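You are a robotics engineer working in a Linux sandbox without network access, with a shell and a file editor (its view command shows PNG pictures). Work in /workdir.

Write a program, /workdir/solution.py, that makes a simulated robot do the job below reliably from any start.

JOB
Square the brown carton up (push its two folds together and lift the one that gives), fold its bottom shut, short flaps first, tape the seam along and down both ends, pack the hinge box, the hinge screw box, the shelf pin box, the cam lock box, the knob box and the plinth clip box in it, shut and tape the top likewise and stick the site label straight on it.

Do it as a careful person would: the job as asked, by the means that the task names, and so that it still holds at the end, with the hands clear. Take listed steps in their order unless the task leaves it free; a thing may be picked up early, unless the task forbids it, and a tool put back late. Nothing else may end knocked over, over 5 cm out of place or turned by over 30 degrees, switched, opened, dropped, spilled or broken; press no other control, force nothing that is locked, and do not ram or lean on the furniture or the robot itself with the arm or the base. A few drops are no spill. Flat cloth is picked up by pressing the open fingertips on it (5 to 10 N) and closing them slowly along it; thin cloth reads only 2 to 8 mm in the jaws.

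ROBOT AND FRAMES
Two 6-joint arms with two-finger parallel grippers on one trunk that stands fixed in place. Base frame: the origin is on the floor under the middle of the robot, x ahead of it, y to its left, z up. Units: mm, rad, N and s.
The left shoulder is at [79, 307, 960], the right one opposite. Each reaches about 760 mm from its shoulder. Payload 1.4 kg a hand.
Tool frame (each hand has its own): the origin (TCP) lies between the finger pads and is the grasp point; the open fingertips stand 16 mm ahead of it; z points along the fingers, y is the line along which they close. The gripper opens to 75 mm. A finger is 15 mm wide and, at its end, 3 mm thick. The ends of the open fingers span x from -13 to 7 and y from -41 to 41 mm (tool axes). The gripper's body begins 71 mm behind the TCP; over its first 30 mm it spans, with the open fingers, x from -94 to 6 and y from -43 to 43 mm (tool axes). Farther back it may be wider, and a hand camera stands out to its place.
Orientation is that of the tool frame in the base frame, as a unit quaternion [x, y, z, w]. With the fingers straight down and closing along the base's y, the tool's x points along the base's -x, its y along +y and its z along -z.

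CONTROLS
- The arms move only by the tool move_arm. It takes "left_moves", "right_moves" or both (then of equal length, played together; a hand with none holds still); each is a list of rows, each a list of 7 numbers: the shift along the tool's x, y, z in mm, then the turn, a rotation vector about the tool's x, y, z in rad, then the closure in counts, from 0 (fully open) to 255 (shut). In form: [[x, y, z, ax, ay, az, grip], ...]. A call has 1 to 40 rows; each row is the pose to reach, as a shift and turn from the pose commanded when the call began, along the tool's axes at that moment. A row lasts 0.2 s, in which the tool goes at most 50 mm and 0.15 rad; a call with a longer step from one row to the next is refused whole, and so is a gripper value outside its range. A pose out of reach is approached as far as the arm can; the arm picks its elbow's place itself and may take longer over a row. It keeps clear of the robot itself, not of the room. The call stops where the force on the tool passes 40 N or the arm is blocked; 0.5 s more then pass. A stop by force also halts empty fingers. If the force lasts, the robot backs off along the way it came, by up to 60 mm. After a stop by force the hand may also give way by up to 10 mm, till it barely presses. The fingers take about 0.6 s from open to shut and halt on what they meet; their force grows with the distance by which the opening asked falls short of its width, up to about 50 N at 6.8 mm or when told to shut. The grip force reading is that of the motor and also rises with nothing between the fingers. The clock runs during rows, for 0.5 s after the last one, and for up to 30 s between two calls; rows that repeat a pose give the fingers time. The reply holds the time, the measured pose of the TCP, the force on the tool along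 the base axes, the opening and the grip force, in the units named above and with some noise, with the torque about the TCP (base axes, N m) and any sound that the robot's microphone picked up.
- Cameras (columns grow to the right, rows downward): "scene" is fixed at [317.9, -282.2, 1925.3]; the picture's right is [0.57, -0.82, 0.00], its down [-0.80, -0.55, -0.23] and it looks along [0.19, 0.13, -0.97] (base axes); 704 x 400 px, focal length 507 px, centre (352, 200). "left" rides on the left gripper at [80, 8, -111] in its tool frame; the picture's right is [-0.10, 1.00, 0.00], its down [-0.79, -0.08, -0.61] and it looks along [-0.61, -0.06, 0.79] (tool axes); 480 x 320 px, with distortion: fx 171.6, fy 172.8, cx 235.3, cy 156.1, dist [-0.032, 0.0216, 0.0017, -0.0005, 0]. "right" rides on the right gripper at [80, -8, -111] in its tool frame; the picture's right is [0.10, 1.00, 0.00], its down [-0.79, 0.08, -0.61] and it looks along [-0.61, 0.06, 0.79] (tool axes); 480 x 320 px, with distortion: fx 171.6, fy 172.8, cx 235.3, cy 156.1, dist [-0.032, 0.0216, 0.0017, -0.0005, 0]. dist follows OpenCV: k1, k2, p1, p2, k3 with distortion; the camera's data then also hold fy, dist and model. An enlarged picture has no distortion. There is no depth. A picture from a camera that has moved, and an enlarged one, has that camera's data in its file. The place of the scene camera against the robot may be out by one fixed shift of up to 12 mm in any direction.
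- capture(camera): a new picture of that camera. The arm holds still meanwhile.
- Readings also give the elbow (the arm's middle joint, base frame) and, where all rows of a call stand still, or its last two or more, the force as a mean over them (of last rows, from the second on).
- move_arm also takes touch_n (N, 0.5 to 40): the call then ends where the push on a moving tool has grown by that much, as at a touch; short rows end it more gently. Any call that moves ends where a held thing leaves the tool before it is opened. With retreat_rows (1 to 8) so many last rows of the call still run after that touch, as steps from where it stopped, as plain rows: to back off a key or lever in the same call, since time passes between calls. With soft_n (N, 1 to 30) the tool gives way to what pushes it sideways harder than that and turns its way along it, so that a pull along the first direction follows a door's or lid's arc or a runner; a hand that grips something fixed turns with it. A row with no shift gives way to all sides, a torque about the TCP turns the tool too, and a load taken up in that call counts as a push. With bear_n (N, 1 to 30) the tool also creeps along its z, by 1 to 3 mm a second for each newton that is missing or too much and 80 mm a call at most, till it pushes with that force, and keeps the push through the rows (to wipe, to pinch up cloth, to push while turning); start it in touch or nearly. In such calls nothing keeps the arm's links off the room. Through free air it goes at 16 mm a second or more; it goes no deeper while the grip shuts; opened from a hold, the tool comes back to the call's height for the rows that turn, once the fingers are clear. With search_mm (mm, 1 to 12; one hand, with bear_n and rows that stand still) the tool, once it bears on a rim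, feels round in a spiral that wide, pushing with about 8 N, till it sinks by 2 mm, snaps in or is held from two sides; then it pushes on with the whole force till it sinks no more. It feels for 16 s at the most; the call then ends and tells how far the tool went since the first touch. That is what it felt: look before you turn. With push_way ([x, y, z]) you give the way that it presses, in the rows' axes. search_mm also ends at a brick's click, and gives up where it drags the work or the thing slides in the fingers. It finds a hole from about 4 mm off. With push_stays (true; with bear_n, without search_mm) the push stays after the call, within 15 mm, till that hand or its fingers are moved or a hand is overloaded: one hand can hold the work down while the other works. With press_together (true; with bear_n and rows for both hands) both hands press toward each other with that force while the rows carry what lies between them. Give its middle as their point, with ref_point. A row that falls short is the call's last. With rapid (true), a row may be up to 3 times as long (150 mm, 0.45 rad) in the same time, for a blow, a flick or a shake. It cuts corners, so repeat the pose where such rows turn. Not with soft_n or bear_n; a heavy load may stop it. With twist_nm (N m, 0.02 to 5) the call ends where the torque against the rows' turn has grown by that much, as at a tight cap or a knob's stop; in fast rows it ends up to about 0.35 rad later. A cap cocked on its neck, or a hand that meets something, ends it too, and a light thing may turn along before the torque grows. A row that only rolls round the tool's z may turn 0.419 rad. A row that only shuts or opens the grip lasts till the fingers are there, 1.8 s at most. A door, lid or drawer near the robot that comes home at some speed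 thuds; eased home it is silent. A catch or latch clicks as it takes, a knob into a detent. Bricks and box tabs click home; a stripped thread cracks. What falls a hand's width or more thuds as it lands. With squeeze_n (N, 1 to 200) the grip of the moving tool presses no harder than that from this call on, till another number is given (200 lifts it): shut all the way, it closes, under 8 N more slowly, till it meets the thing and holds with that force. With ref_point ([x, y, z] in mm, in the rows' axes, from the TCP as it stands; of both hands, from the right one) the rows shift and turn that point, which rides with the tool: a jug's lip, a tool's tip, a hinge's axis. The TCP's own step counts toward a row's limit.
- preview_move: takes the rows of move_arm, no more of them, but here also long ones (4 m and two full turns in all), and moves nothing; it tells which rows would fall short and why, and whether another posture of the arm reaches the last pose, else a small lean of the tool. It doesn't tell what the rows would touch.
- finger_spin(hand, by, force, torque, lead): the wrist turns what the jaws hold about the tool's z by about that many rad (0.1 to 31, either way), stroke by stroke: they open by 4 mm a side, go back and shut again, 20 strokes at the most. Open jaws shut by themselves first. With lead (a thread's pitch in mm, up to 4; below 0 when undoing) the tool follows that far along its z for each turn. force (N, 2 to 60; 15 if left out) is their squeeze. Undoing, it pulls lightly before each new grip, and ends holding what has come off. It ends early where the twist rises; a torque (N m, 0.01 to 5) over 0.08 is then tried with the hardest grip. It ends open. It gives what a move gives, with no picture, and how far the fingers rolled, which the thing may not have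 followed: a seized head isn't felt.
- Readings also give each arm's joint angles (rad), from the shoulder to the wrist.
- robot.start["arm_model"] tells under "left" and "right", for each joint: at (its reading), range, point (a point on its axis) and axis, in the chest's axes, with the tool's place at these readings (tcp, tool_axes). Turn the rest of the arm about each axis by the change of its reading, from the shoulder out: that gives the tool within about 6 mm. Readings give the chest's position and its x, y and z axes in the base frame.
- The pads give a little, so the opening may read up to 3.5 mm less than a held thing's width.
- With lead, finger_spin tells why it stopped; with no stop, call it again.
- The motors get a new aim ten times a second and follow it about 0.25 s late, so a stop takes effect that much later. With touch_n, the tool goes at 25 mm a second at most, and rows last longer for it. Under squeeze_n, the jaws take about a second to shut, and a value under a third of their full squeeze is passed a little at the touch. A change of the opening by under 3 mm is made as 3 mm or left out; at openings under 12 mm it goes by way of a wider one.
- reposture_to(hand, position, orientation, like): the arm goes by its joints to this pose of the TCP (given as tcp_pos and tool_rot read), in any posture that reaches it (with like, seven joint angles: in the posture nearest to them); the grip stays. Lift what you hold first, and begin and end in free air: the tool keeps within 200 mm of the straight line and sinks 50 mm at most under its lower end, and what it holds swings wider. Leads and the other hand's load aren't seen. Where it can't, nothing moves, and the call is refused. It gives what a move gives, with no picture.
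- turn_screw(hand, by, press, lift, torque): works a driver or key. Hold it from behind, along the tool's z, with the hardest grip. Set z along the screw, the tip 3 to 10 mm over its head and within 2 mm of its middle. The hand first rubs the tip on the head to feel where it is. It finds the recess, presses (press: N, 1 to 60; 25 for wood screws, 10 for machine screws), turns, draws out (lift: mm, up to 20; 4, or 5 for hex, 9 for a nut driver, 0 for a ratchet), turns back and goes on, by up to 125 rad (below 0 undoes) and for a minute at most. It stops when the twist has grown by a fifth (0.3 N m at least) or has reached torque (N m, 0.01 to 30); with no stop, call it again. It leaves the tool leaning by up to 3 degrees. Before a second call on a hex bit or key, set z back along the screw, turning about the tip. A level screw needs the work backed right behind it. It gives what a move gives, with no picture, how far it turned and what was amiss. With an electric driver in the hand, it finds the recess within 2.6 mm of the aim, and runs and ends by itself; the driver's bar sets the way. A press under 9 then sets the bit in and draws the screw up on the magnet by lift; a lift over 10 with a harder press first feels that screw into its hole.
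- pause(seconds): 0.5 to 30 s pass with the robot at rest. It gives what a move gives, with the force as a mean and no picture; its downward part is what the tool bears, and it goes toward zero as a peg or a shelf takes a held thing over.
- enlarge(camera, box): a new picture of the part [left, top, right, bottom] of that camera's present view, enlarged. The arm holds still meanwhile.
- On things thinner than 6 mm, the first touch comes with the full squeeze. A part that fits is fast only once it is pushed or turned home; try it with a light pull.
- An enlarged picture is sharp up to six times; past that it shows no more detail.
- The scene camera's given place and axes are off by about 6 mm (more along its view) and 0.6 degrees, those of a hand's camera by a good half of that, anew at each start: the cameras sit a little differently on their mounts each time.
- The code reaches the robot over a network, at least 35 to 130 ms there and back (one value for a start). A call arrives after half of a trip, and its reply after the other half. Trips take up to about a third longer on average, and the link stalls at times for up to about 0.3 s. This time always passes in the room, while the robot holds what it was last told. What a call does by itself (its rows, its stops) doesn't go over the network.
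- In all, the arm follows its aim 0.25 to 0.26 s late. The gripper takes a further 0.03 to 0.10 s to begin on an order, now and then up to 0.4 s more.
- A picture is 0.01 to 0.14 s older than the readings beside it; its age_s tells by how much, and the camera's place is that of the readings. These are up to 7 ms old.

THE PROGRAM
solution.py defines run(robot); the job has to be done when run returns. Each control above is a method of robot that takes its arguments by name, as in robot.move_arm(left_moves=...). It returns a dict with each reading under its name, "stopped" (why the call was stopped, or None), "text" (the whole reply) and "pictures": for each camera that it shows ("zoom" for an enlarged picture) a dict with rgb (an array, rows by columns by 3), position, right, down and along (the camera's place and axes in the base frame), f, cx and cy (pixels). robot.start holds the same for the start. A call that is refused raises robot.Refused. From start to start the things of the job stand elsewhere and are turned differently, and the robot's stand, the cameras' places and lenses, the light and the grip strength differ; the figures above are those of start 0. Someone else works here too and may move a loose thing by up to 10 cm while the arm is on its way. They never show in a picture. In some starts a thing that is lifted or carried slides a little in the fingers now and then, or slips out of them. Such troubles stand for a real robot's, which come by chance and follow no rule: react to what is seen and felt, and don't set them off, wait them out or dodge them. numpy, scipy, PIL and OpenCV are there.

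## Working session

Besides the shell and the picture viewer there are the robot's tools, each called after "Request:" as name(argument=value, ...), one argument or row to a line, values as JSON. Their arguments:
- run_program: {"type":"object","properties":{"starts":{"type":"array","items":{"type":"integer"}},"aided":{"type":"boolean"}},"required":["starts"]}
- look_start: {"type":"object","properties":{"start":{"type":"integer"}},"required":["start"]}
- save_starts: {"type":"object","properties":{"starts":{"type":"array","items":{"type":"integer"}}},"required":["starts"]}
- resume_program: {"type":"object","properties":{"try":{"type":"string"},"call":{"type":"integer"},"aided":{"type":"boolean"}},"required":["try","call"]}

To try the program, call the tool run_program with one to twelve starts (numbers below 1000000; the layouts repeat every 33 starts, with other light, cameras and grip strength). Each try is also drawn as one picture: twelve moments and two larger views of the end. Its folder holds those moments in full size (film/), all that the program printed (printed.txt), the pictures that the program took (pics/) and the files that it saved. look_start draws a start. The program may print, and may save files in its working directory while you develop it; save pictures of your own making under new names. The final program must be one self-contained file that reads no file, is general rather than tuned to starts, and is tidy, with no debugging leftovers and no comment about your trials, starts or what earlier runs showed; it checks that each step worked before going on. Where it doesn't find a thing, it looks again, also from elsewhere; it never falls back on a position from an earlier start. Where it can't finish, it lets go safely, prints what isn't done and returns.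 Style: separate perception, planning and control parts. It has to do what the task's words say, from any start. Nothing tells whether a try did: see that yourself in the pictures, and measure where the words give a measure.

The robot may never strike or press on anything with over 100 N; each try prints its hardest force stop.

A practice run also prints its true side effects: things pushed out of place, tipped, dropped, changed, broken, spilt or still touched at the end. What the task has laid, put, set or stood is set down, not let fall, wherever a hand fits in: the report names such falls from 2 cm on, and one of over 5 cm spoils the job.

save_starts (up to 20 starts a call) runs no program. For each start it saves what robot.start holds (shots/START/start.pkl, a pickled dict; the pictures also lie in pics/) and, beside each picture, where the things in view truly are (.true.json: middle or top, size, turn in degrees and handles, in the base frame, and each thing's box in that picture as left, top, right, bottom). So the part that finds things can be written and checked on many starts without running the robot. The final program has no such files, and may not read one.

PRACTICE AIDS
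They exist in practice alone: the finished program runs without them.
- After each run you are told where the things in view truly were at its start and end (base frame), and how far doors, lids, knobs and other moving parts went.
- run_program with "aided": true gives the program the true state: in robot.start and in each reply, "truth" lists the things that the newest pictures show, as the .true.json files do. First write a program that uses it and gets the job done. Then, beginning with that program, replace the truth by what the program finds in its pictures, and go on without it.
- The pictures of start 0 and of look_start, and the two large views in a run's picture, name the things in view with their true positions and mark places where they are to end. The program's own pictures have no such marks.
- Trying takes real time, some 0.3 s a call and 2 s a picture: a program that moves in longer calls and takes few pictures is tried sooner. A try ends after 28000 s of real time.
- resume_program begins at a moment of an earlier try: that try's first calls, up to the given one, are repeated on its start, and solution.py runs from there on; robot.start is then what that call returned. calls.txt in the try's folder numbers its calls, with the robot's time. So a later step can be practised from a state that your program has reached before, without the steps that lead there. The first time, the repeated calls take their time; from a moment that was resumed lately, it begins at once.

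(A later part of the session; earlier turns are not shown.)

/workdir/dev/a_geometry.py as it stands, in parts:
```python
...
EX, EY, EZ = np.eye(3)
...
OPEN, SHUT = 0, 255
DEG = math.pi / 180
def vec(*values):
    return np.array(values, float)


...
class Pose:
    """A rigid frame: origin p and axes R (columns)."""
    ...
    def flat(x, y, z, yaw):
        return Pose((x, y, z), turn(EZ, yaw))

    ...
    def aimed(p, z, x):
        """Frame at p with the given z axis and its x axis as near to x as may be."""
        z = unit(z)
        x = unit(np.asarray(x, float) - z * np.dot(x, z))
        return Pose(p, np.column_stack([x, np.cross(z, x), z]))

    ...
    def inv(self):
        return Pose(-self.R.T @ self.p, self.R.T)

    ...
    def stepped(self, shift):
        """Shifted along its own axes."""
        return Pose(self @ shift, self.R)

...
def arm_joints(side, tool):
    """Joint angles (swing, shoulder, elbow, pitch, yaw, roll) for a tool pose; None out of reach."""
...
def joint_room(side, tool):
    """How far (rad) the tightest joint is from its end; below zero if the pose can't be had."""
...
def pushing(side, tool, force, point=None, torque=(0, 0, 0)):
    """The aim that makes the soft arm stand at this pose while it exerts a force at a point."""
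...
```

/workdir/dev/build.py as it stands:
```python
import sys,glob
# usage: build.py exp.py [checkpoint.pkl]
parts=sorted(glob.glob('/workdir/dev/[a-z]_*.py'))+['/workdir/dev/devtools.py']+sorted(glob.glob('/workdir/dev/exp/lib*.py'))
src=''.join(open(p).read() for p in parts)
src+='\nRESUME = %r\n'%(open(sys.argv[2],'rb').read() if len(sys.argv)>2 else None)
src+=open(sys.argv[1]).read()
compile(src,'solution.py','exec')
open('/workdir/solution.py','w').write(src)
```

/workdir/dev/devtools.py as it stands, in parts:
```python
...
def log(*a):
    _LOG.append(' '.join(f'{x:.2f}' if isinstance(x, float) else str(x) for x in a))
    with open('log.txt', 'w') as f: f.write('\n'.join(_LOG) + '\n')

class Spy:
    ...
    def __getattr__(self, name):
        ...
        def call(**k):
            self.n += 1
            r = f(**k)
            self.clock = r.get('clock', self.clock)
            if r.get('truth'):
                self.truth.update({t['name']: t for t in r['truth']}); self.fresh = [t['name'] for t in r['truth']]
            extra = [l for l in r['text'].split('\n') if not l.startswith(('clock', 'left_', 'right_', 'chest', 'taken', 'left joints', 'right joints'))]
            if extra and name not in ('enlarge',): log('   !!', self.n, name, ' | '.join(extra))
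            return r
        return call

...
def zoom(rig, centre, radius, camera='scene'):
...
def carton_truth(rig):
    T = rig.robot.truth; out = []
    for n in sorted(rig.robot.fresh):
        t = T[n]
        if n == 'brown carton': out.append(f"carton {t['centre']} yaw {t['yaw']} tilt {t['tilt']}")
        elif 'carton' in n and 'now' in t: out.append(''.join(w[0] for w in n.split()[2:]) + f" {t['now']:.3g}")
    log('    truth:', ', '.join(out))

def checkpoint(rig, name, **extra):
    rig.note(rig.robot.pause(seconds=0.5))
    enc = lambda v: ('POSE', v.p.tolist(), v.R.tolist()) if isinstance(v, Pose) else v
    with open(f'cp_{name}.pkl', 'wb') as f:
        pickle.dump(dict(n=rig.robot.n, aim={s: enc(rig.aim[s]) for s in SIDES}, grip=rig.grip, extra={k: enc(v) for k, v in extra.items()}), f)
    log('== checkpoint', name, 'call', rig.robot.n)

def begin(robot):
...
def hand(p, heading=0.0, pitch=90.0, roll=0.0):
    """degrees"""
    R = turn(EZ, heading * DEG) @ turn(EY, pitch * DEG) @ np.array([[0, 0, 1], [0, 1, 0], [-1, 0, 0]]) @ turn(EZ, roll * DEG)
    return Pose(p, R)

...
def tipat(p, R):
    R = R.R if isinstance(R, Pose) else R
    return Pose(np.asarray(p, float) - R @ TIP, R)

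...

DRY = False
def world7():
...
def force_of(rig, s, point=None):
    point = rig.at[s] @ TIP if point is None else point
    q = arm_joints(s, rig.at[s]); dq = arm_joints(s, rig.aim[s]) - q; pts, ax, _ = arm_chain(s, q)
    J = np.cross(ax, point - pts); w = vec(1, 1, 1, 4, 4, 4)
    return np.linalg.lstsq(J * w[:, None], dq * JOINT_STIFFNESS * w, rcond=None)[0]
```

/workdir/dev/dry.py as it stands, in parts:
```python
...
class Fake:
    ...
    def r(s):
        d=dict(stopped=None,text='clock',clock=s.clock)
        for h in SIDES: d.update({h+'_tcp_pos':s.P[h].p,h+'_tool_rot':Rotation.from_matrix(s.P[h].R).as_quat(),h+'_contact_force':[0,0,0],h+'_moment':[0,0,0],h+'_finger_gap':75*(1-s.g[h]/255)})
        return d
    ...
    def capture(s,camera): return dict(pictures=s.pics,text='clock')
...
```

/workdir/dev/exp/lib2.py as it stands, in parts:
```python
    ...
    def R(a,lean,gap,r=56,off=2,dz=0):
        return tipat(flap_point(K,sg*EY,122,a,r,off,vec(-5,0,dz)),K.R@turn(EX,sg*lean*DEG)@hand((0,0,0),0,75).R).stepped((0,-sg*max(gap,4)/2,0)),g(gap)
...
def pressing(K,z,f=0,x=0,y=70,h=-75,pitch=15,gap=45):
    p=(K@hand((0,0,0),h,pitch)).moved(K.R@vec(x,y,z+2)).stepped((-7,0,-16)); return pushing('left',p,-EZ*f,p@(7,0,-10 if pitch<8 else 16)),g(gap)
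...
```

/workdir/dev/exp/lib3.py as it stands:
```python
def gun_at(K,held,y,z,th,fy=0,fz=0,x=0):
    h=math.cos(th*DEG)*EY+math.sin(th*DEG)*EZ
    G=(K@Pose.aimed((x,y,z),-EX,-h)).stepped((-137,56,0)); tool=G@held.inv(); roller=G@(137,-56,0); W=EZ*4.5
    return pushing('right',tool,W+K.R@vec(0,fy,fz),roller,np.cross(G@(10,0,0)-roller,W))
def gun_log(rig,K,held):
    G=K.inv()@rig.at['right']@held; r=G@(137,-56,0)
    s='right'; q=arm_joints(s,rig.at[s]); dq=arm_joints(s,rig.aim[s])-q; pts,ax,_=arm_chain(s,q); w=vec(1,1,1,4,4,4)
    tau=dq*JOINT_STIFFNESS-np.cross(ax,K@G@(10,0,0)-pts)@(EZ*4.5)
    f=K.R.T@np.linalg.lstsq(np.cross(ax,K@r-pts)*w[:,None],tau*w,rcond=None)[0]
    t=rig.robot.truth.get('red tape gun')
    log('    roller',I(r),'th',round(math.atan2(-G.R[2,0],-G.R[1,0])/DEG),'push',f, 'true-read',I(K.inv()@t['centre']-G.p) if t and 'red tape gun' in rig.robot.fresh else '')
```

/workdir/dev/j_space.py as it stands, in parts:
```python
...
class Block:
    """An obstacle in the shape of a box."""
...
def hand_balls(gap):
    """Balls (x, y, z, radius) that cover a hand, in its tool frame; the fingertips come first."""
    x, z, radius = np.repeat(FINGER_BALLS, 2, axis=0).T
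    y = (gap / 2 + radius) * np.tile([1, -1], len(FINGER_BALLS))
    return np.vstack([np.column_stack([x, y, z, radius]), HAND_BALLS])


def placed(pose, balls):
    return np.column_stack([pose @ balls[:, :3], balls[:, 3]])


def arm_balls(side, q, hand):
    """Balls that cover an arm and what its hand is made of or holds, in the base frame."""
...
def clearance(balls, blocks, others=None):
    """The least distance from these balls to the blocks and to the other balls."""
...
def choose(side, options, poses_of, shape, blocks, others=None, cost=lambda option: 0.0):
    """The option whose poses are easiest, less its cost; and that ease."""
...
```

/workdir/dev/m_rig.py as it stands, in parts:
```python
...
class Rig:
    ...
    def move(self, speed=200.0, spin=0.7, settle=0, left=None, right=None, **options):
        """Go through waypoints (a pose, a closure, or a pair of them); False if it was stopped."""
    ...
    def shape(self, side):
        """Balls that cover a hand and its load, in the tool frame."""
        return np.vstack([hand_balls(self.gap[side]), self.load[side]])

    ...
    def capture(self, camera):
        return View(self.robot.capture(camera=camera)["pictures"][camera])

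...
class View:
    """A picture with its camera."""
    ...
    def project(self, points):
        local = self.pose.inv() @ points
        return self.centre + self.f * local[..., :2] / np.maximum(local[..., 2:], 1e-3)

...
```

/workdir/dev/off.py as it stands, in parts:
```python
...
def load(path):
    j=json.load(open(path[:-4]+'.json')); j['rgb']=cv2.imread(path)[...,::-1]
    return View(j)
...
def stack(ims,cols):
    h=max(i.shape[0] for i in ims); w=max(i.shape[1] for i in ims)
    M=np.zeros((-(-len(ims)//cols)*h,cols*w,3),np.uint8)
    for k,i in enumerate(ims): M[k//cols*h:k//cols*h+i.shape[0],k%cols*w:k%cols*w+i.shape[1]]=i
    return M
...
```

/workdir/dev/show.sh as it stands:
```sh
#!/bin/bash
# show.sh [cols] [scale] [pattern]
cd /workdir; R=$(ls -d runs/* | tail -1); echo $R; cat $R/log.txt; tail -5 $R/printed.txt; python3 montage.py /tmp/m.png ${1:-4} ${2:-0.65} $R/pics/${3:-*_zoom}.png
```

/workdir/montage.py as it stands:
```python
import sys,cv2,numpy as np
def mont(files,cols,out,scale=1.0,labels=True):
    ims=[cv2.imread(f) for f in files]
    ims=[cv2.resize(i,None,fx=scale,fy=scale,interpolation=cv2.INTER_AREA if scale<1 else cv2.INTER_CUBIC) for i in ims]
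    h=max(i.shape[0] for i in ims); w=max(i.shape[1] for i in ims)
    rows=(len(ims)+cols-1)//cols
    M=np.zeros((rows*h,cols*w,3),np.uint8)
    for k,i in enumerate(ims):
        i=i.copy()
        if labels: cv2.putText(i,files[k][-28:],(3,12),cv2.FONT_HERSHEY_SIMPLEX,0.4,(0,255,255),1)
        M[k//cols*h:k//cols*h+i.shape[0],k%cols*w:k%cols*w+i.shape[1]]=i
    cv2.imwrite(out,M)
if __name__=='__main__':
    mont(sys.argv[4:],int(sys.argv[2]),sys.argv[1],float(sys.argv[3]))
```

View /tmp/m.png

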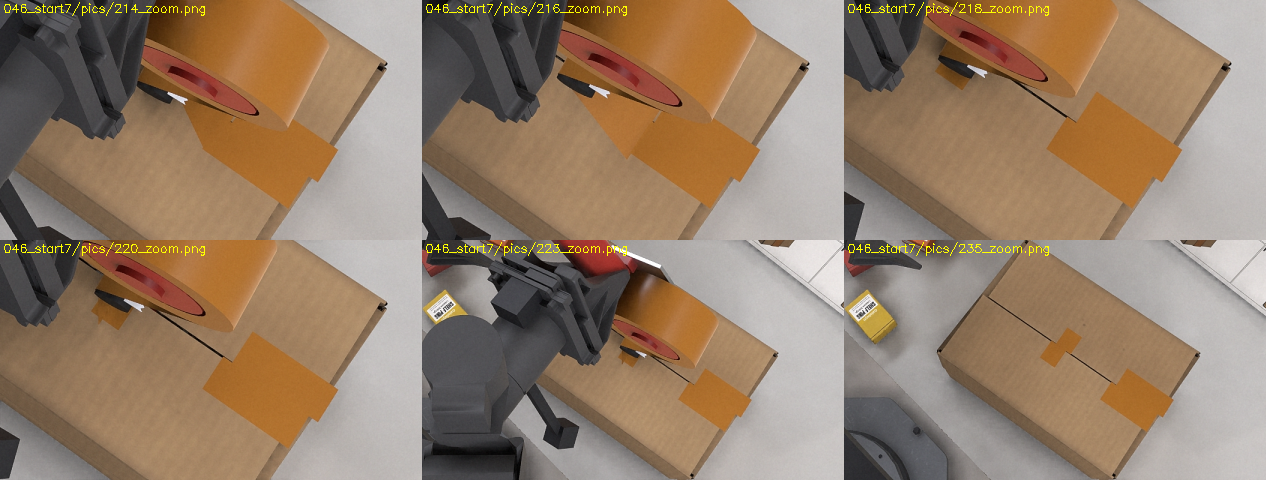

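```bash
cd /workdir/dev
cat off.py; cat > /tmp/tv.py <<'E'
exec(open('/workdir/dev/off.py').read())
import cv2
ims=[]
for n in range(20):
    S=pickle.load(open(f'/workdir/shots/{n}/start.pkl','rb')); v=View(S['pictures']['scene'])
    xs=np.arange(950,100,-3.8); ys=np.arange(520,-800,-3.8)
    P=np.stack([*np.meshgrid(xs,ys,indexing='ij'),np.full((len(xs),len(ys)),740.)],-1); px=v.project(P).astype(np.float32)
    im=cv2.remap(v.rgb,px[...,0],px[...,1],cv2.INTER_LINEAR)
    for x in (200,400,600): cv2.line(im,(0,int((950-x)/3.8)),(400,int((950-x)/3.8)),(0,255,255),1)
    for y in (0,-300,-600): cv2.line(im,(int((520-y)/3.8),0),(int((520-y)/3.8),300),(0,255,255),1)
    cv2.putText(im,str(n),(3,15),0,.55,(255,255,0),2); ims.append(im)
M=np.vstack([np.hstack(ims[i:i+4]) for i in range(0,20,4)]); cv2.imwrite('/tmp/m.png',M[...,::-1])
E
python3 /tmp/tv.py
```

```text
# offline helpers
import glob,json,pickle,os
for _p in sorted(glob.glob('/workdir/dev/[a-z]_*.py')): exec(compile(open(_p).read(),_p,'exec'))
RESUME=None
exec(open('/workdir/dev/devtools.py').read())
def log(*a): print(*a)
def load(path):
    j=json.load(open(path[:-4]+'.json')); j['rgb']=cv2.imread(path)[...,::-1]
    return View(j)
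def rect(v,frame,ur,vr,res,grid=10):
    """picture of the frame's xy plane: x to the right, y down"""
    us=np.arange(ur[0],ur[1],res);vs=np.arange(vr[0],vr[1],res)
    U,V=np.meshgrid(us,vs); px=v.project(frame@np.stack([U,V,U*0],-1)).astype('f4')
    im=cv2.remap(v.rgb[...,::-1].copy(),px[...,0],px[...,1],cv2.INTER_CUBIC)
    if grid:
      for u in range(int(math.ceil(ur[0]/grid))*grid,int(ur[1]),grid):
        for w in range(int(math.ceil(vr[0]/grid))*grid,int(vr[1]),grid):
            c=(int(round((u-ur[0])/res)),int(round((w-vr[0])/res)))
            big=u%(5*grid)==0 and w%(5*grid)==0
            cv2.circle(im,c,2 if big else 1,(0,0,255) if big else (255,80,0),-1)
            if big: cv2.putText(im,f'{u},{w}',(c[0]+2,c[1]-3),0,0.35,(0,200,0),1)
    return im
def stack(ims,cols):
    h=max(i.shape[0] for i in ims); w=max(i.shape[1] for i in ims)
    M=np.zeros((-(-len(ims)//cols)*h,cols*w,3),np.uint8)
    for k,i in enumerate(ims): M[k//cols*h:k//cols*h+i.shape[0],k%cols*w:k%cols*w+i.shape[1]]=i
    return M
def truth(s):
    T={}
    for c in ('left','right','scene'): T.update({t['name']:t for t in json.load(open(f'/workdir/shots/{s}/pics/000_{c}.true.json'))['things']})
    return T
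def flat_truth(s):
    T=truth(s)
    if 'brown carton' in T: t=T['brown carton']; return Pose.flat(*t['centre'][:2],740,(t['yaw']+90)*DEG)
    for n,off in (('back wall',170),('left wall',-35)):
        if 'brown carton '+n in T:
            t=T['brown carton '+n]; a=t['axis']; return Pose.flat(*t['centre'][:2],740,math.atan2(-a[1],-a[0])).stepped((0,off,0))
    t=T['brown carton inside']; return Pose.flat(*t['top'][:2],740,(t['yaw']+90)*DEG).stepped((45,0,0))
```

View /tmp/m.png

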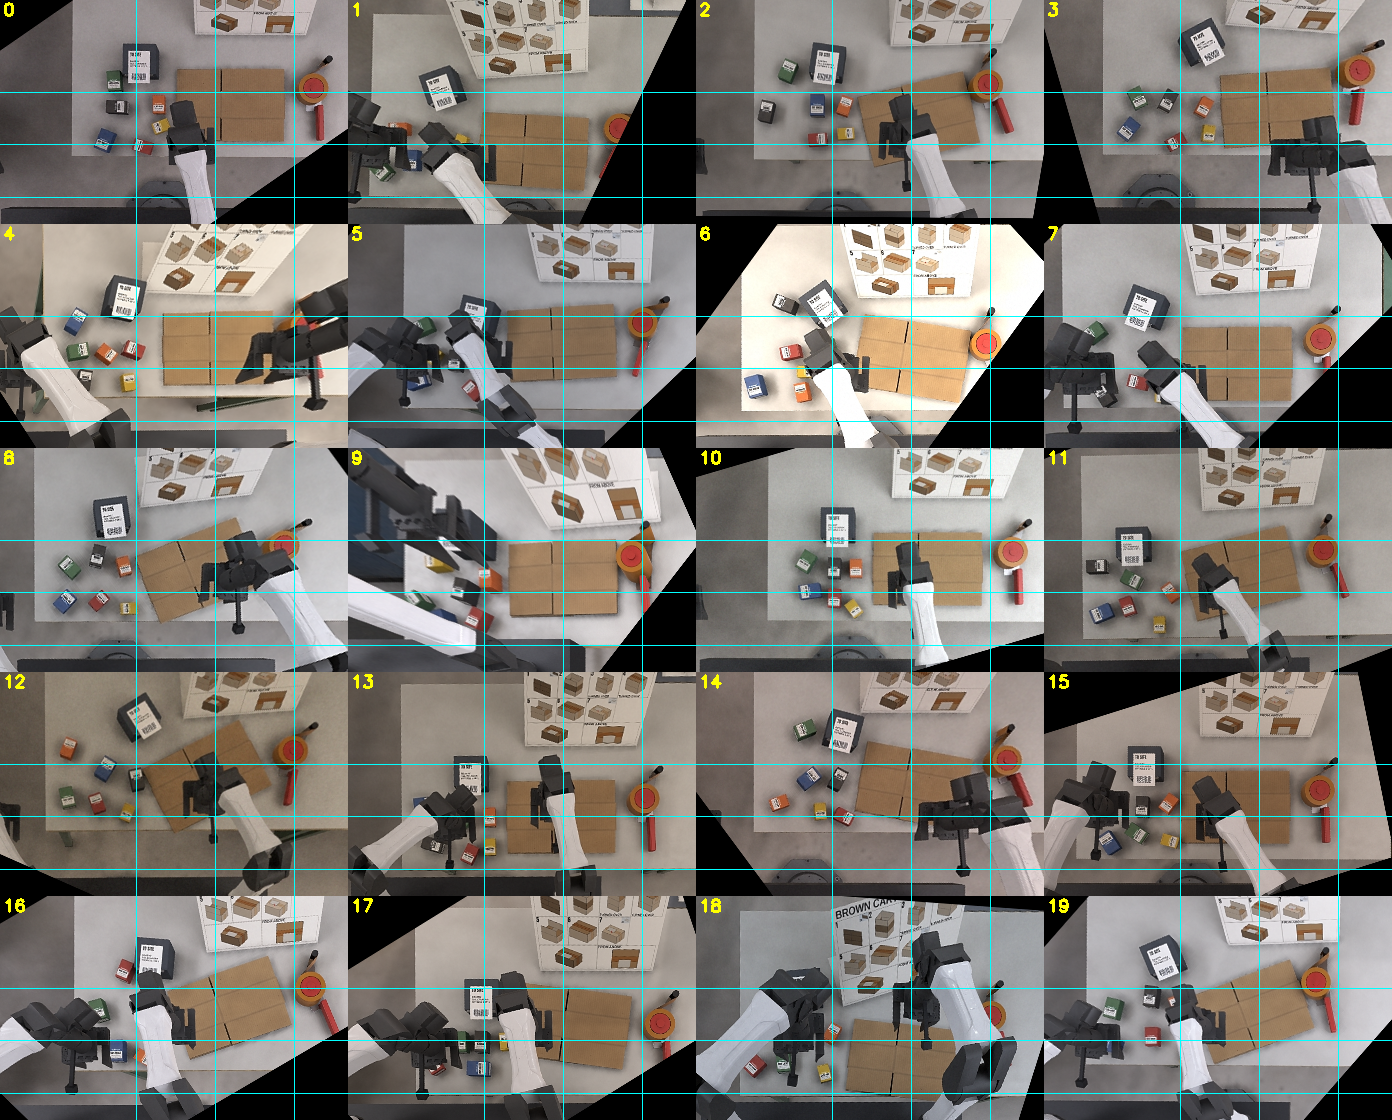

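```bash
cd /workdir/dev; cat > s6.py <<'E'
exec(open('off.py').read())
import itertools
GUN=np.array([(31+26*math.cos(a),5.5+26*math.sin(a),0,33) for a in np.arange(6)*60*DEG]+[(137,-56,z,14) for z in (-16,0,16)]+[(100,-35,-12,20)]+[(u,-16,0,17) for u in range(-45,-170,-30)])
def tool(K,held,y,z,th):
    h=math.cos(th*DEG)*EY+math.sin(th*DEG)*EZ
    return (K@Pose.aimed((0,y,z),-EX,-h)).stepped((-137,56,0))@held.inv()
B=[Block(Pose((550,-100,690)),(700,1200,100)),Block(Pose((0,0,850)),(330,800,100))]+[Block(Pose((60,y,930)),(110,110,120)) for y in (300,-300)]+[Block(Pose((-35,0,1200)),(70,70,800))]
for gp in (100,110):
  held=hand((-45,-16,0),180,gp).inv(); shape=np.vstack([hand_balls(22),placed(held,GUN)])
  for c in ((400,-230),(440,-260),(490,-290)):
    for top in (927,842):
      out=[]
      for yaw in (15,25,35,45,55,65):
        K=Pose.flat(*c,top,yaw*DEG)
        P=[tool(K,held,*a) for a in ((-165,-50,82),(-136,20,82),(0,14,70),(60,14,55),(136,14,42),(140,-55,40),(136,-55,58))]
        room=min(joint_room('right',p) for p in P)/DEG
        if room<-20: out.append(f'{yaw}: X'); continue
        RB=[arm_balls('right',arm_joints('right',p),shape) for p in P]; own=min(clearance(b,B) for b in RB)
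        o,e=choose('left',list(itertools.product((-90,-100,-110,-120,-135),(10,20,35),(20,60,95))),lambda o:[tipat(K@(58,o[2],8),K.R@hand((0,0,0),o[0],o[1]).R)],hand_balls(0),B,np.vstack(RB[2:]),lambda o:0)
        out.append(f'{yaw}: r{room:.0f} c{own:.0f} L{e:.1f}{o}'.replace(', ',','))
      print(gp,c,top,' | '.join(out))
E
python3 s6.py
```

```text
100 (400, -230) 927 15: r24 c15 L-0.4(-120,10,95) | 25: r29 c12 L0.8(-120,10,95) | 35: r24 c6 L1.0(-120,10,95) | 45: r14 c-5 L1.0(-120,10,95) | 55: r8 c-28 L1.0(-120,10,60) | 65: r1 c-22 L1.0(-120,10,60)
100 (400, -230) 842 15: r24 c16 L-0.3(-120,35,95) | 25: r19 c13 L0.5(-120,20,95) | 35: r9 c-7 L0.6(-120,20,95) | 45: r1 c-21 L0.7(-120,20,95) | 55: r-10 c-43 L0.8(-135,20,95) | 65: X
100 (440, -260) 927 15: r32 c21 L-0.5(-120,20,95) | 25: r30 c19 L0.4(-120,10,95) | 35: r20 c10 L0.7(-120,20,95) | 45: r11 c-5 L0.8(-120,10,95) | 55: r7 c-23 L1.0(-120,10,95) | 65: r-6 c-32 L1.0(-120,10,95)
100 (440, -260) 842 15: r28 c24 L-0.2(-120,10,95) | 25: r17 c23 L0.2(-135,20,60) | 35: r8 c13 L0.3(-120,20,95) | 45: r-3 c-21 L0.4(-120,20,95) | 55: r-13 c-45 L0.6(-120,20,95) | 65: X
100 (490, -290) 927 15: r41 c29 L-0.7(-110,10,95) | 25: r30 c25 L0.2(-110,10,95) | 35: r19 c19 L0.3(-110,10,95) | 45: r10 c1 L0.5(-120,20,95) | 55: r5 c-26 L0.6(-120,20,95) | 65: X
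100 (490, -290) 842 15: r27 c25 L-0.7(-120,10,95) | 25: r19 c24 L0.2(-120,20,60) | 35: r9 c19 L0.2(-135,10,60) | 45: r-4 c-38 L0.2(-135,20,20) | 55: r-12 c-45 L0.2(-120,20,95) | 65: X
110 (400, -230) 927 15: r20 c20 L-0.4(-120,10,95) | 25: r24 c18 L0.8(-120,10,95) | 35: r28 c14 L1.0(-120,10,95) | 45: r24 c3 L1.0(-120,10,95) | 55: r17 c-16 L1.0(-120,10,60) | 65: r15 c-35 L1.0(-120,10,60)
110 (400, -230) 842 15: r20 c20 L-0.3(-120,35,95) | 25: r24 c1 L0.5(-120,20,95) | 35: r19 c-10 L0.6(-120,20,95) | 45: r11 c-10 L0.7(-120,20,95) | 55: r-0 c-19 L0.8(-135,20,95) | 65: r-5 c-34 L0.9(-135,20,95)
110 (440, -260) 927 15: r26 c25 L-0.5(-120,20,95) | 25: r32 c23 L0.4(-120,10,95) | 35: r30 c16 L0.7(-120,20,95) | 45: r20 c3 L0.8(-120,10,95) | 55: r14 c-15 L1.0(-120,10,95) | 65: X
110 (440, -260) 842 15: r26 c25 L-0.2(-120,10,95) | 25: r27 c24 L0.2(-135,20,60) | 35: r17 c16 L0.3(-120,20,95) | 45: r5 c3 L0.4(-120,20,95) | 55: r-5 c-17 L0.6(-120,20,95) | 65: r-18 c-32 L0.7(-120,20,95)
110 (490, -290) 927 15: r35 c31 L-0.7(-110,10,95) | 25: r40 c27 L0.2(-110,10,95) | 35: r27 c21 L0.3(-110,10,95) | 45: r11 c8 L0.5(-120,20,95) | 55: X | 65: X
110 (490, -290) 842 15: r35 c27 L-0.7(-120,10,95) | 25: r28 c25 L0.2(-120,20,60) | 35: r16 c20 L0.2(-135,10,60) | 45: r3 c-7 L0.2(-135,20,20) | 55: r-6 c-21 L0.2(-120,20,95) | 65: X
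```

```bash
cd /workdir/dev; cat >> exp/lib3.py <<'E'
GUN=np.array([(31+26*math.cos(a),5.5+26*math.sin(a),0,33) for a in np.arange(6)*60*DEG]+[(137,-56,z,14) for z in (-16,0,16)]+[(100,-35,-12,20)]+[(u,-16,0,17) for u in range(-45,-170,-30)])
E
cat > exp/g4.py <<'E'
def run(robot):
    rig,X=begin(robot); K=X['K']; held=X['held']; rig.load['right']=placed(held,GUN)
    def look(tag,p=(410,-180,930),r=130):
        log(tag); zoom(rig,p,r); gun_log(rig,K,held); carton_truth(rig)
    A=lambda *a,**k: gun_at(K,held,*a,**k,x=-8)
    F=lambda z,f: pressing(K,z,f,60,90,-115,12,0)
    for th in (45,55,65,75): log('plan',th,joint_room('left',F(0,0)[0])/DEG,[round(clearance(arm_balls('left',arm_joints('left',F(0,0)[0]),hand_balls(0)),[],arm_balls('right',arm_joints('right',A(y,z,th,0,-4.5)),rig.shape('right')))) for y,z in ((25,12),(80,12),(150,12),(140,-50))])
    rig.move(right=[A(-190,20,82),A(-140,-48,82)],left=pressing(K,0,26),speed=100)
    rig.move(right=[A(-121,-48,82),A(-121,-48,82,6)],speed=50,settle=1); look('touch')
    rig.move(right=[A(-121,-8,82,5.5,2)],speed=40,settle=1); look('up')
    rig.move(right=[A(-121,-4,82,0),A(-125,22,80),A(-97,22,76),A(-97,11,76),A(-97,11,76,0,-7)],speed=60,settle=1); look('corner')
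    rig.move(right=[A(-60,11,72,2,-7),A(15,11,70,2,-7)],speed=70,settle=1); look('mid')
    rig.move(left=[pressing(K,0,5),pressing(K,25,0),pressing(K,25,0,60,90,-85,15,0),F(20,0),F(0,0),F(0,26)],speed=120,settle=1); look('moved')
    checkpoint(rig,'moved',held=held,K=K)
    rig.move(right=[A(118,10,68,2,-6)],speed=60,settle=1); look('edge')
    rig.move(right=[A(118,10,68),A(125,20,68),A(160,15,68),A(160,-12,68),A(142,-12,68),A(142,-12,68,-6)],speed=60,settle=1); look('wall')
    for z in (-25,-38,-50):
        rig.move(right=[A(142,z,68,-6,-2)],speed=40,settle=1); look('down')
    rig.move(right=[A(142,-50,68),A(180,-40,68),A(190,90,75)],speed=80); rig.move(right=A(-260,110,90),left=[F(0,0),F(30,0),pressing(K,60,0,y=260)]); look('end'); zoom(rig,K@(0,120,-10),45); zoom(rig,K@(0,-120,-10),45)
    rig.move(left=K@hand((0,230,20),-90,0)); rig.capture('left')
E
python3 build.py exp/g4.py ../runs/043_start7/cp_pressed.pkl && python3 dry.py 2>&1 | tail -6
```

```text
plan 45 13.885947891983347 [51, 29, -18, -31]
plan 55 13.885947891983347 [61, 31, 20, 0]
plan 65 13.885947891983347 [66, 34, 25, 28]
plan 75 13.885947891983347 [70, 36, 31, 32]
dry ok 40 s
```

Request:
resume_program(
  try="043_start7",
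  call=131,
  aided=true,
)

```text
start 7: the program ran to its end; ended at 234 s after 30 calls; force stops 0; side effects: site carton front bottom is still touched; site tape gun is still touched; picture: runs/047_start7/film.png
truly, at the start (base frame, mm): brown carton middle [411.0, -120.0, 742.0], turned -90.0 degrees; hinge box middle [405.0, 319.0, 758.0], turned -64.0 degrees; brown carton inside top [366.0, -120.0, 828.0], turned -90.0 degrees; hinge screw box middle [342.0, 158.0, 756.0], turned 165.0 degrees; shelf pin box middle [289.0, 64.0, 754.0], turned 177.0 degrees; cam lock box middle [524.0, 317.0, 757.0], turned -144.0 degrees; knob box middle [295.0, 280.0, 759.0], turned 122.0 degrees; plinth clip box middle [437.0, 108.0, 757.0], turned -72.0 degrees; site label middle [580.0, 127.0, 815.0], turned -111.0 degrees; brown carton left bottom flap middle [321.0, -84.0, 749.0], turned to 0.0 degrees (shut 90.0, open 0.0); brown carton front bottom flap middle [317.0, -119.0, 742.0], turned to 0.0 degrees (shut 90.0, open 0.0); brown carton left wall middle [411.0, -85.0, 749.0], turned to 2.0 degrees (shut 90.0, open 0.0); brown carton back bottom flap middle [316.0, -289.0, 752.0], turned to 0.0 degrees (shut 90.0, open 0.0); brown carton left top flap middle [501.0, -86.0, 749.0], turned to 0.0 degrees (shut 90.0, open 0.0); brown carton front top flap middle [505.0, -121.0, 742.0], turned to 0.0 degrees (shut 90.0, open 0.0); brown carton back wall middle [410.0, -290.0, 752.0], turned to 178.0 degrees (shut 90.0, open 0.0)
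truly, at the end (base frame, mm): brown carton middle [339.0, -24.0, 876.0], turned -76.0 degrees; hinge box middle [405.0, 319.0, 758.0], turned -64.0 degrees; hinge screw box middle [332.0, 163.0, 756.0], turned 156.0 degrees; shelf pin box middle [289.0, 64.0, 754.0], turned 177.0 degrees; cam lock box middle [524.0, 317.0, 757.0], turned -144.0 degrees; knob box middle [295.0, 280.0, 759.0], turned 122.0 degrees; plinth clip box middle [428.0, 173.0, 757.0], turned -86.0 degrees; site label middle [583.0, 127.0, 826.0], turned -111.0 degrees; brown carton left bottom flap middle [404.0, 70.0, 924.0], turned to 88.9 degrees (shut 90.0, open 0.0); red tape gun middle [446.0, -491.0, 1231.0], turned -26.0 degrees; brown carton front bottom flap middle [373.0, -16.0, 952.0], turned to 55.2 degrees (shut 90.0, open 0.0); brown carton left wall middle [395.0, 112.0, 877.0], turned to 88.0 degrees (shut 90.0, open 0.0); brown carton back bottom flap middle [481.0, 5.0, 960.0], turned to 40.6 degrees (shut 90.0, open 0.0); brown carton right bottom flap middle [444.0, -83.0, 921.0], turned to 93.5 degrees (shut 90.0, open 0.0); brown carton front top flap middle [341.0, -24.0, 783.0], turned to 2.6 degrees (shut 90.0, open 0.0); brown carton right wall middle [453.0, -125.0, 877.0], turned to 88.0 degrees (shut 90.0, open 0.0)
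truly, parts that move: brown carton left bottom flap turns from 90 (shut) to 0 (open) degrees: 0 at the start, 0 to 95 on the way, 88.9 at the end; brown carton front bottom flap turns from 90 (shut) to 0 (open) degrees: 0 at the start, 0 to 90.7 on the way, 55.2 at the end; brown carton left wall turns from 90 (shut) to 0 (open) degrees: 2 at the start, 2 to 92.1 on the way, 88 at the end; brown carton back bottom flap turns from 90 (shut) to 0 (open) degrees: 0 at the start, 0 to 90.4 on the way, 40.6 at the end; brown carton left top flap turns from 90 (shut) to 0 (open) degrees: 0 at the start, 0 to 0 on the way, 0 at the end; brown carton front top flap turns from 90 (shut) to 0 (open) degrees: 0 at the start, 0 to 3.2 on the way, 2.6 at the end; brown carton back wall turns from 90 (shut) to 0 (open) degrees: 178 at the start, 87.9 to 178 on the way, 92 at the end; brown carton right bottom flap turns from 90 (shut) to 0 (open) degrees: 93.6 at the start, 93.5 to 108.5 on the way, 93.5 at the end
```

```bash
cd /workdir/dev; ./show.sh 4 0.5 | sed 's/tilt 90.*bbf/bbf/; s/, lbf.*//'
```

```text
runs/047_start7
plan 45 13.89 [51, 29, -18, -31]
plan 55 13.89 [61, 31, 17, 0]
plan 65 13.89 [66, 34, 25, 28]
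plan 75 13.89 [70, 36, 31, 32]
   !! 132 move_arm stops so far: 1 | stopped in row 9 (left hand): the arm was blocked (hand on something outside); the commanded pose is now the measured one
   !! 133 move_arm heard: rip | stops so far: 1
touch
    roller 21,-120,-18 th 81 push [-5.4  5.   0.4] true-read 6,-3,5
    truth: carton [339.0, -198.0, 876.0] yaw -78.0 bbf 75.8, bw 89.2, fbf 68.8, ftf 0.7
   !! 136 move_arm stops so far: 1
up
    roller 18,-109,23 th 81 push [-4.   3.8  0.6] true-read 5,-2,5
    truth: carton [339.0, -198.0, 877.0] yaw -78.0 bbf 75.2, bw 87.9, fbf 67.4, ftf 0.8
   !! 138 move_arm stops so far: 1
corner
    roller -27,-123,-12 th 71 push [-3.3  3.5 -1.5] true-read 8,0,4
    truth: carton [338.0, -198.0, 876.0] yaw -79.0 bbf 75.3, bw 87.9, fbf 67.8, ftf 0.8
   !! 140 move_arm stops so far: 1
mid
    roller -25,-45,-18 th 58 push [-18.2  14.2   8.2] true-read 11,-1,4
    truth: carton [329.0, -124.0, 876.0] yaw -77.0 bbf 78.5, bw 90.9, fbf 70.3
   !! 142 move_arm stops so far: 1
moved
    roller -10,-4,-17 th 64 push [-18.6   8.    8.3] true-read 10,2,4
    truth: carton [379.0, -37.0, 876.0] yaw -106.0 bbf 40.2, bw 87.9, fbf 90.4
   !! 144 pause stops so far: 1
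== checkpoint moved call 144
   !! 145 move_arm heard: snap | stops so far: 1
edge
    roller 10,108,7 th 63 push [-18.8   6.9  -2.1] true-read 12,2,6
    truth: carton [379.0, -37.0, 876.0] yaw -106.0 bbf 40.2, bw 87.9, fbf 90.5
   !! 147 move_arm stops so far: 1
wall
    roller -1,39,8 th 50 push [-20.9  10.1  -8.7] true-read 15,5,7
    truth: carton [379.0, -37.0, 876.0] yaw -106.0 bbf 40.2, bw 87.9, fbf 90.6
   !! 149 move_arm stops so far: 1
down
    roller -1,31,0 th 49 push [-21.2  10.7 -11.9] true-read 16,5,8
    truth: carton [379.0, -37.0, 876.0] yaw -106.0 bbf 40.2, bw 87.9, fbf 90.6
   !! 151 move_arm stops so far: 1
down
    roller 2,29,-2 th 48 push [-19.1  10.  -15.6] true-read 15,5,9
    truth: carton [379.0, -37.0, 876.0] yaw -106.0 bbf 40.2, bw 87.9, fbf 90.7
   !! 153 move_arm stops so far: 1
down
    roller 6,24,-4 th 47 push [-18.5  10.4 -18.6] true-read 15,5,10
    truth: carton [379.0, -37.0, 876.0] yaw -106.0 bbf 40.2, bw 87.9, fbf 90.7
   !! 155 move_arm stops so far: 1
   !! 156 move_arm stops so far: 1
end
    roller 3,-269,157 th 85 push [ 4.  -0.6 -9.9] true-read 0,-1,6
    truth: carton [342.0, 21.0, 873.0] yaw -83.0 tilt 78, bbf 40.5, bw 92.3, fbf 51.5
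   !! 160 move_arm stops so far: 1
```

View /tmp/m.png

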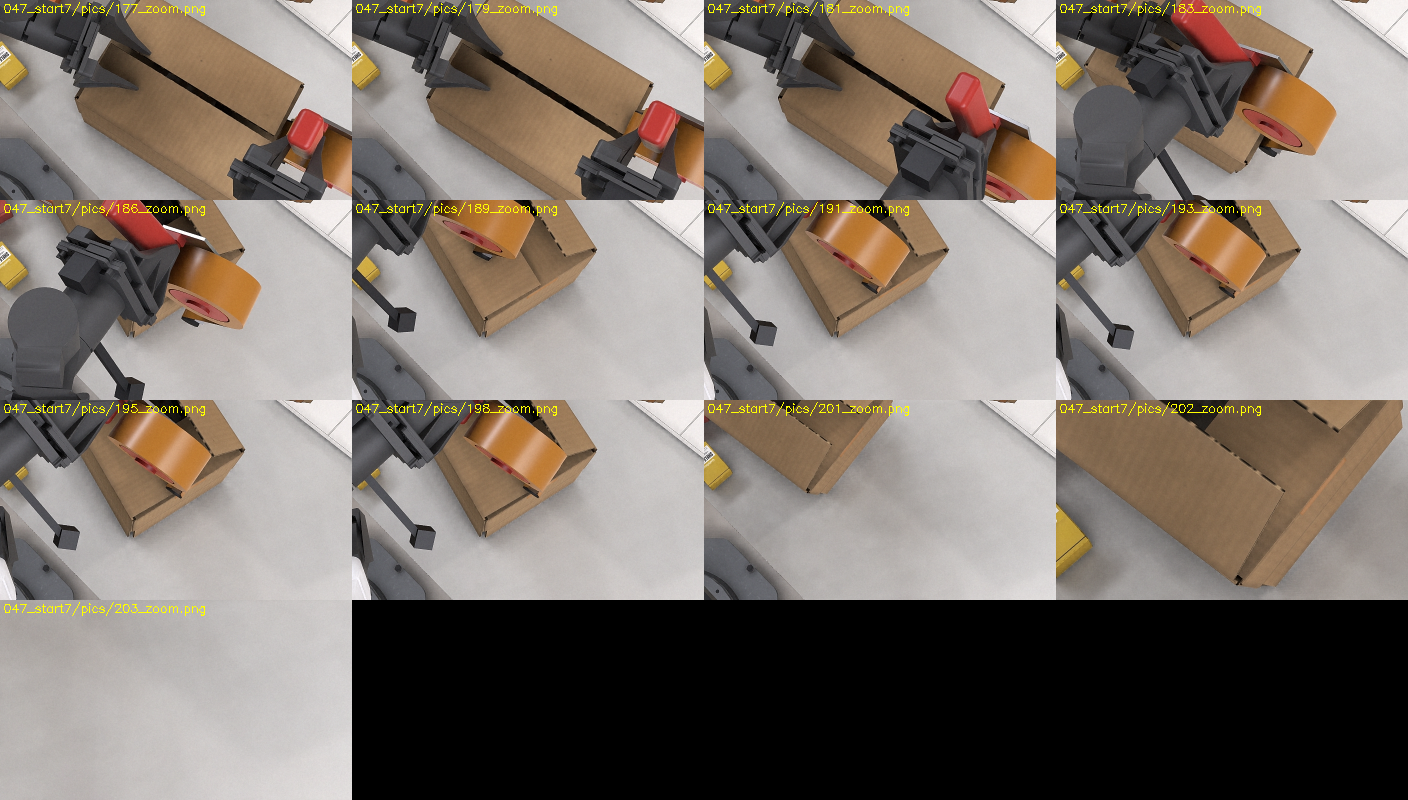

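```bash
cd /workdir/dev
python3 - <<'E'
s=open('devtools.py').read()
s=s.replace("            return r\n        return call","            if r.get('stopped') and STRICT: raise RuntimeError(r['stopped'])\n            return r\n        return call").replace("DRY = False","DRY = False; STRICT = True")
open('devtools.py','w').write(s)
s=open('exp/g4.py').read()
s=s.replace("    F=lambda z,f: pressing(K,z,f,60,90,-115,12,0)\n","""    def F(z,f,x=64):
        c=vec(7,-37.5,16); p=(K@hand((x,75,z+2),-105,15,-60)).stepped(-c); return pushing('left',p,-EZ*f,p@c),OPEN
""").replace(",left=pressing(K,0,26)","").replace("A(-121,-48,82,6)","A(-121,-48,82,5.3)").replace("82,5.5,2)","82,5.3,2)")
s=s.replace("pressing(K,25,0,60,90,-85,15,0),F(20,0),F(0,0),F(0,26)","pressing(K,50,0,60,90,-85,15,75),F(60,0,75),F(10,0,75),F(0,0),F(0,18)").replace(",-6)],speed=60,settle=1); look('wall')",",-5.3)],speed=60,settle=1); look('wall')").replace("68,-6,-2","68,-5.3,-2")
s=s.replace("log(tag); zoom","log(tag,'left',rig.force['left'],force_of(rig,'left')); zoom")
open('exp/g4.py','w').write(s)
E
python3 build.py exp/g4.py ../runs/043_start7/cp_pressed.pkl && python3 dry.py 2>&1 | tail -6
```

```text
plan 45 22.034223597544276 [78, 53, 0, -23]
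plan 55 22.034223597544276 [81, 68, 34, 20]
plan 65 22.034223597544276 [85, 69, 63, 63]
plan 75 22.034223597544276 [87, 70, 67, 67]
dry ok 40 s
```

Request:
resume_program(
  try="043_start7",
  call=131,
  aided=true,
)

```text
start 7: the program ran to its end; ended at 233 s after 30 calls; force stops 0; side effects: site tape gun is still touched; picture: runs/048_start7/film.png
truly, at the start (base frame, mm): brown carton middle [411.0, -120.0, 742.0], turned -90.0 degrees; hinge box middle [405.0, 319.0, 758.0], turned -64.0 degrees; brown carton inside top [366.0, -120.0, 828.0], turned -90.0 degrees; hinge screw box middle [342.0, 158.0, 756.0], turned 165.0 degrees; shelf pin box middle [289.0, 64.0, 754.0], turned 177.0 degrees; cam lock box middle [524.0, 317.0, 757.0], turned -144.0 degrees; knob box middle [295.0, 280.0, 759.0], turned 122.0 degrees; plinth clip box middle [437.0, 108.0, 757.0], turned -72.0 degrees; site label middle [580.0, 127.0, 815.0], turned -111.0 degrees; brown carton left bottom flap middle [321.0, -84.0, 749.0], turned to 0.0 degrees (shut 90.0, open 0.0); brown carton front bottom flap middle [317.0, -119.0, 742.0], turned to 0.0 degrees (shut 90.0, open 0.0); brown carton left wall middle [411.0, -85.0, 749.0], turned to 2.0 degrees (shut 90.0, open 0.0); brown carton back bottom flap middle [316.0, -289.0, 752.0], turned to 0.0 degrees (shut 90.0, open 0.0); brown carton left top flap middle [501.0, -86.0, 749.0], turned to 0.0 degrees (shut 90.0, open 0.0); brown carton front top flap middle [505.0, -121.0, 742.0], turned to 0.0 degrees (shut 90.0, open 0.0); brown carton back wall middle [410.0, -290.0, 752.0], turned to 178.0 degrees (shut 90.0, open 0.0)
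truly, at the end (base frame, mm): brown carton middle [318.0, -189.0, 876.0], turned -78.0 degrees; hinge box middle [405.0, 319.0, 758.0], turned -64.0 degrees; brown carton inside top [403.0, -171.0, 921.0], turned -78.0 degrees; hinge screw box middle [342.0, 158.0, 756.0], turned 165.0 degrees; shelf pin box middle [289.0, 64.0, 754.0], turned 177.0 degrees; cam lock box middle [524.0, 317.0, 757.0], turned -144.0 degrees; knob box middle [295.0, 280.0, 759.0], turned 122.0 degrees; plinth clip box middle [437.0, 108.0, 757.0], turned -72.0 degrees; site label middle [580.0, 127.0, 815.0], turned -111.0 degrees; red tape gun middle [453.0, -490.0, 1180.0], turned -13.0 degrees; brown carton left wall middle [379.0, -55.0, 876.0], turned to 87.7 degrees (shut 90.0, open 0.0); brown carton left bottom flap middle [386.0, -98.0, 923.0], turned to 90.8 degrees (shut 90.0, open 0.0); brown carton front bottom flap middle [361.0, -180.0, 927.0], turned to 90.3 degrees (shut 90.0, open 0.0); brown carton back bottom flap middle [447.0, -168.0, 927.0], turned to 90.3 degrees (shut 90.0, open 0.0); brown carton back wall middle [489.0, -159.0, 876.0], turned to 92.3 degrees (shut 90.0, open 0.0); brown carton front top flap middle [320.0, -189.0, 783.0], turned to 1.5 degrees (shut 90.0, open 0.0)
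truly, parts that move: brown carton left bottom flap turns from 90 (shut) to 0 (open) degrees: 0 at the start, 0 to 90.9 on the way, 90.8 at the end; brown carton front bottom flap turns from 90 (shut) to 0 (open) degrees: 0 at the start, 0 to 90.3 on the way, 90.3 at the end; brown carton left wall turns from 90 (shut) to 0 (open) degrees: 2 at the start, 2 to 87.7 on the way, 87.7 at the end; brown carton back bottom flap turns from 90 (shut) to 0 (open) degrees: 0 at the start, 0 to 90.4 on the way, 90.3 at the end; brown carton left top flap turns from 90 (shut) to 0 (open) degrees: 0 at the start, 0 to 0 on the way, 0 at the end; brown carton front top flap turns from 90 (shut) to 0 (open) degrees: 0 at the start, 0 to 3.2 on the way, 1.5 at the end; brown carton back wall turns from 90 (shut) to 0 (open) degrees: 178 at the start, 92.3 to 178 on the way, 92.3 at the end; brown carton right bottom flap turns from 90 (shut) to 0 (open) degrees: 93.6 at the start, 93.6 to 93.6 on the way, 93.6 at the end
```

```bash
cd /workdir/dev; ./show.sh 4 0.5 | sed 's/tilt 90.*bbf/bbf/; s/, lbf.*//'
```

```text
runs/048_start7
plan 45 22.03 [78, 53, -8, -23]
plan 55 22.03 [81, 68, 33, 20]
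plan 65 22.03 [85, 69, 63, 63]
plan 75 22.03 [87, 70, 67, 67]
   !! 133 move_arm heard: rip
touch left [ 0.8 -2.  15.6] [  0.7  -1.1 -18.5]
    roller -7,-118,-44 th 83 push [ 1.4  5.  -1.7] true-read 6,-4,5
    truth: carton [324.0, -189.0, 876.0] yaw -81.0 bbf 90.4, bw 92.3, fbf 89.5, ftf 3.1
   !! 136 move_arm heard: rip
up left [ 1.2 -1.1 15.2] [  0.7  -1.1 -18.5]
    roller 7,-76,16 th 88 push [-1.2  0.5 -0.7] true-read 5,-2,5
    truth: carton [324.0, -189.0, 876.0] yaw -81.0 bbf 90.4, bw 92.3, fbf 89.5, ftf 3.1
   !! 138 move_arm heard: rip
corner left [-1.3 -1.2 16.6] [  0.6  -1.1 -18.3]
    roller -12,-96,11 th 76 push [ 1.8 -0.2 -8.5] true-read 7,1,7
    truth: carton [325.0, -189.0, 876.0] yaw -81.0 bbf 90.4, bw 92.3, fbf 90.3, ftf 2.8
   !! 140 move_arm heard: rip, rip
mid left [-0.7 -1.6 15.8] [  0.6  -1.2 -18.4]
    roller -7,28,10 th 72 push [ 1.   0.8 -7.1] true-read 10,-2,6
    truth: carton [325.0, -189.0, 876.0] yaw -81.0 bbf 90.4, bw 92.3, fbf 90.3, ftf 2.8
moved left [-3.4  1.3 16.4] [  1.7  -2.6 -16.8]
    roller -7,29,11 th 72 push [ 0.9  0.8 -7. ] true-read 10,-1,6
    truth: carton [325.0, -189.0, 876.0] yaw -81.0 bbf 90.3, bw 92.3, fbf 90.3
== checkpoint moved call 144
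   !! 145 move_arm heard: rip, rip
edge left [-1.4  1.5 16.2] [  1.7  -2.5 -16.8]
    roller -6,139,12 th 71 push [ 0.6  0.6 -6.1] true-read 13,-1,5
    truth: carton [325.0, -189.0, 876.0] yaw -81.0 bbf 90.4, bw 92.3, fbf 90.3
   !! 147 move_arm heard: rip
wall left [-0.8  0.  16.2] [  1.7  -2.4 -16.8]
    roller -6,149,-9 th 69 push [ 0.4 -5.7 -0.7] true-read 12,5,3
    truth: carton [325.0, -189.0, 876.0] yaw -81.0 bbf 90.4, bw 92.3, fbf 90.3
   !! 149 move_arm heard: snap
down left [-0.9  0.4 16.6] [  1.6  -2.4 -16.9]
    roller -7,149,-20 th 69 push [ 1.8 -5.9 -3.7] true-read 12,4,4
    truth: carton [325.0, -189.0, 876.0] yaw -81.0 bbf 90.4, bw 92.3, fbf 90.3
down left [-1.1  0.7 15.8] [  1.3  -2.3 -16.8]
    roller -3,149,-21 th 69 push [ 3.1 -5.7 -6.9] true-read 14,5,5
    truth: carton [328.0, -188.0, 876.0] yaw -81.0 bbf 90.3, bw 92.3, fbf 90.3
down left [-0.6  0.5 15.6] [  1.   -2.4 -16.8]
    roller 0,150,-21 th 70 push [  5.   -5.5 -10.2] true-read 13,4,7
    truth: carton [331.0, -188.0, 876.0] yaw -81.0 bbf 90.3, bw 92.3, fbf 90.3
end left [ 2.3 -0.9 -1. ] [ 0.8 -0.8 -0.5]
    roller -10,-257,110 th 90 push [ 0.3 -0.  -0.2] true-read 2,-2,6
    truth: carton [318.0, -189.0, 876.0] yaw -78.0 bbf 90.3, bw 92.3, fbf 90.3
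```

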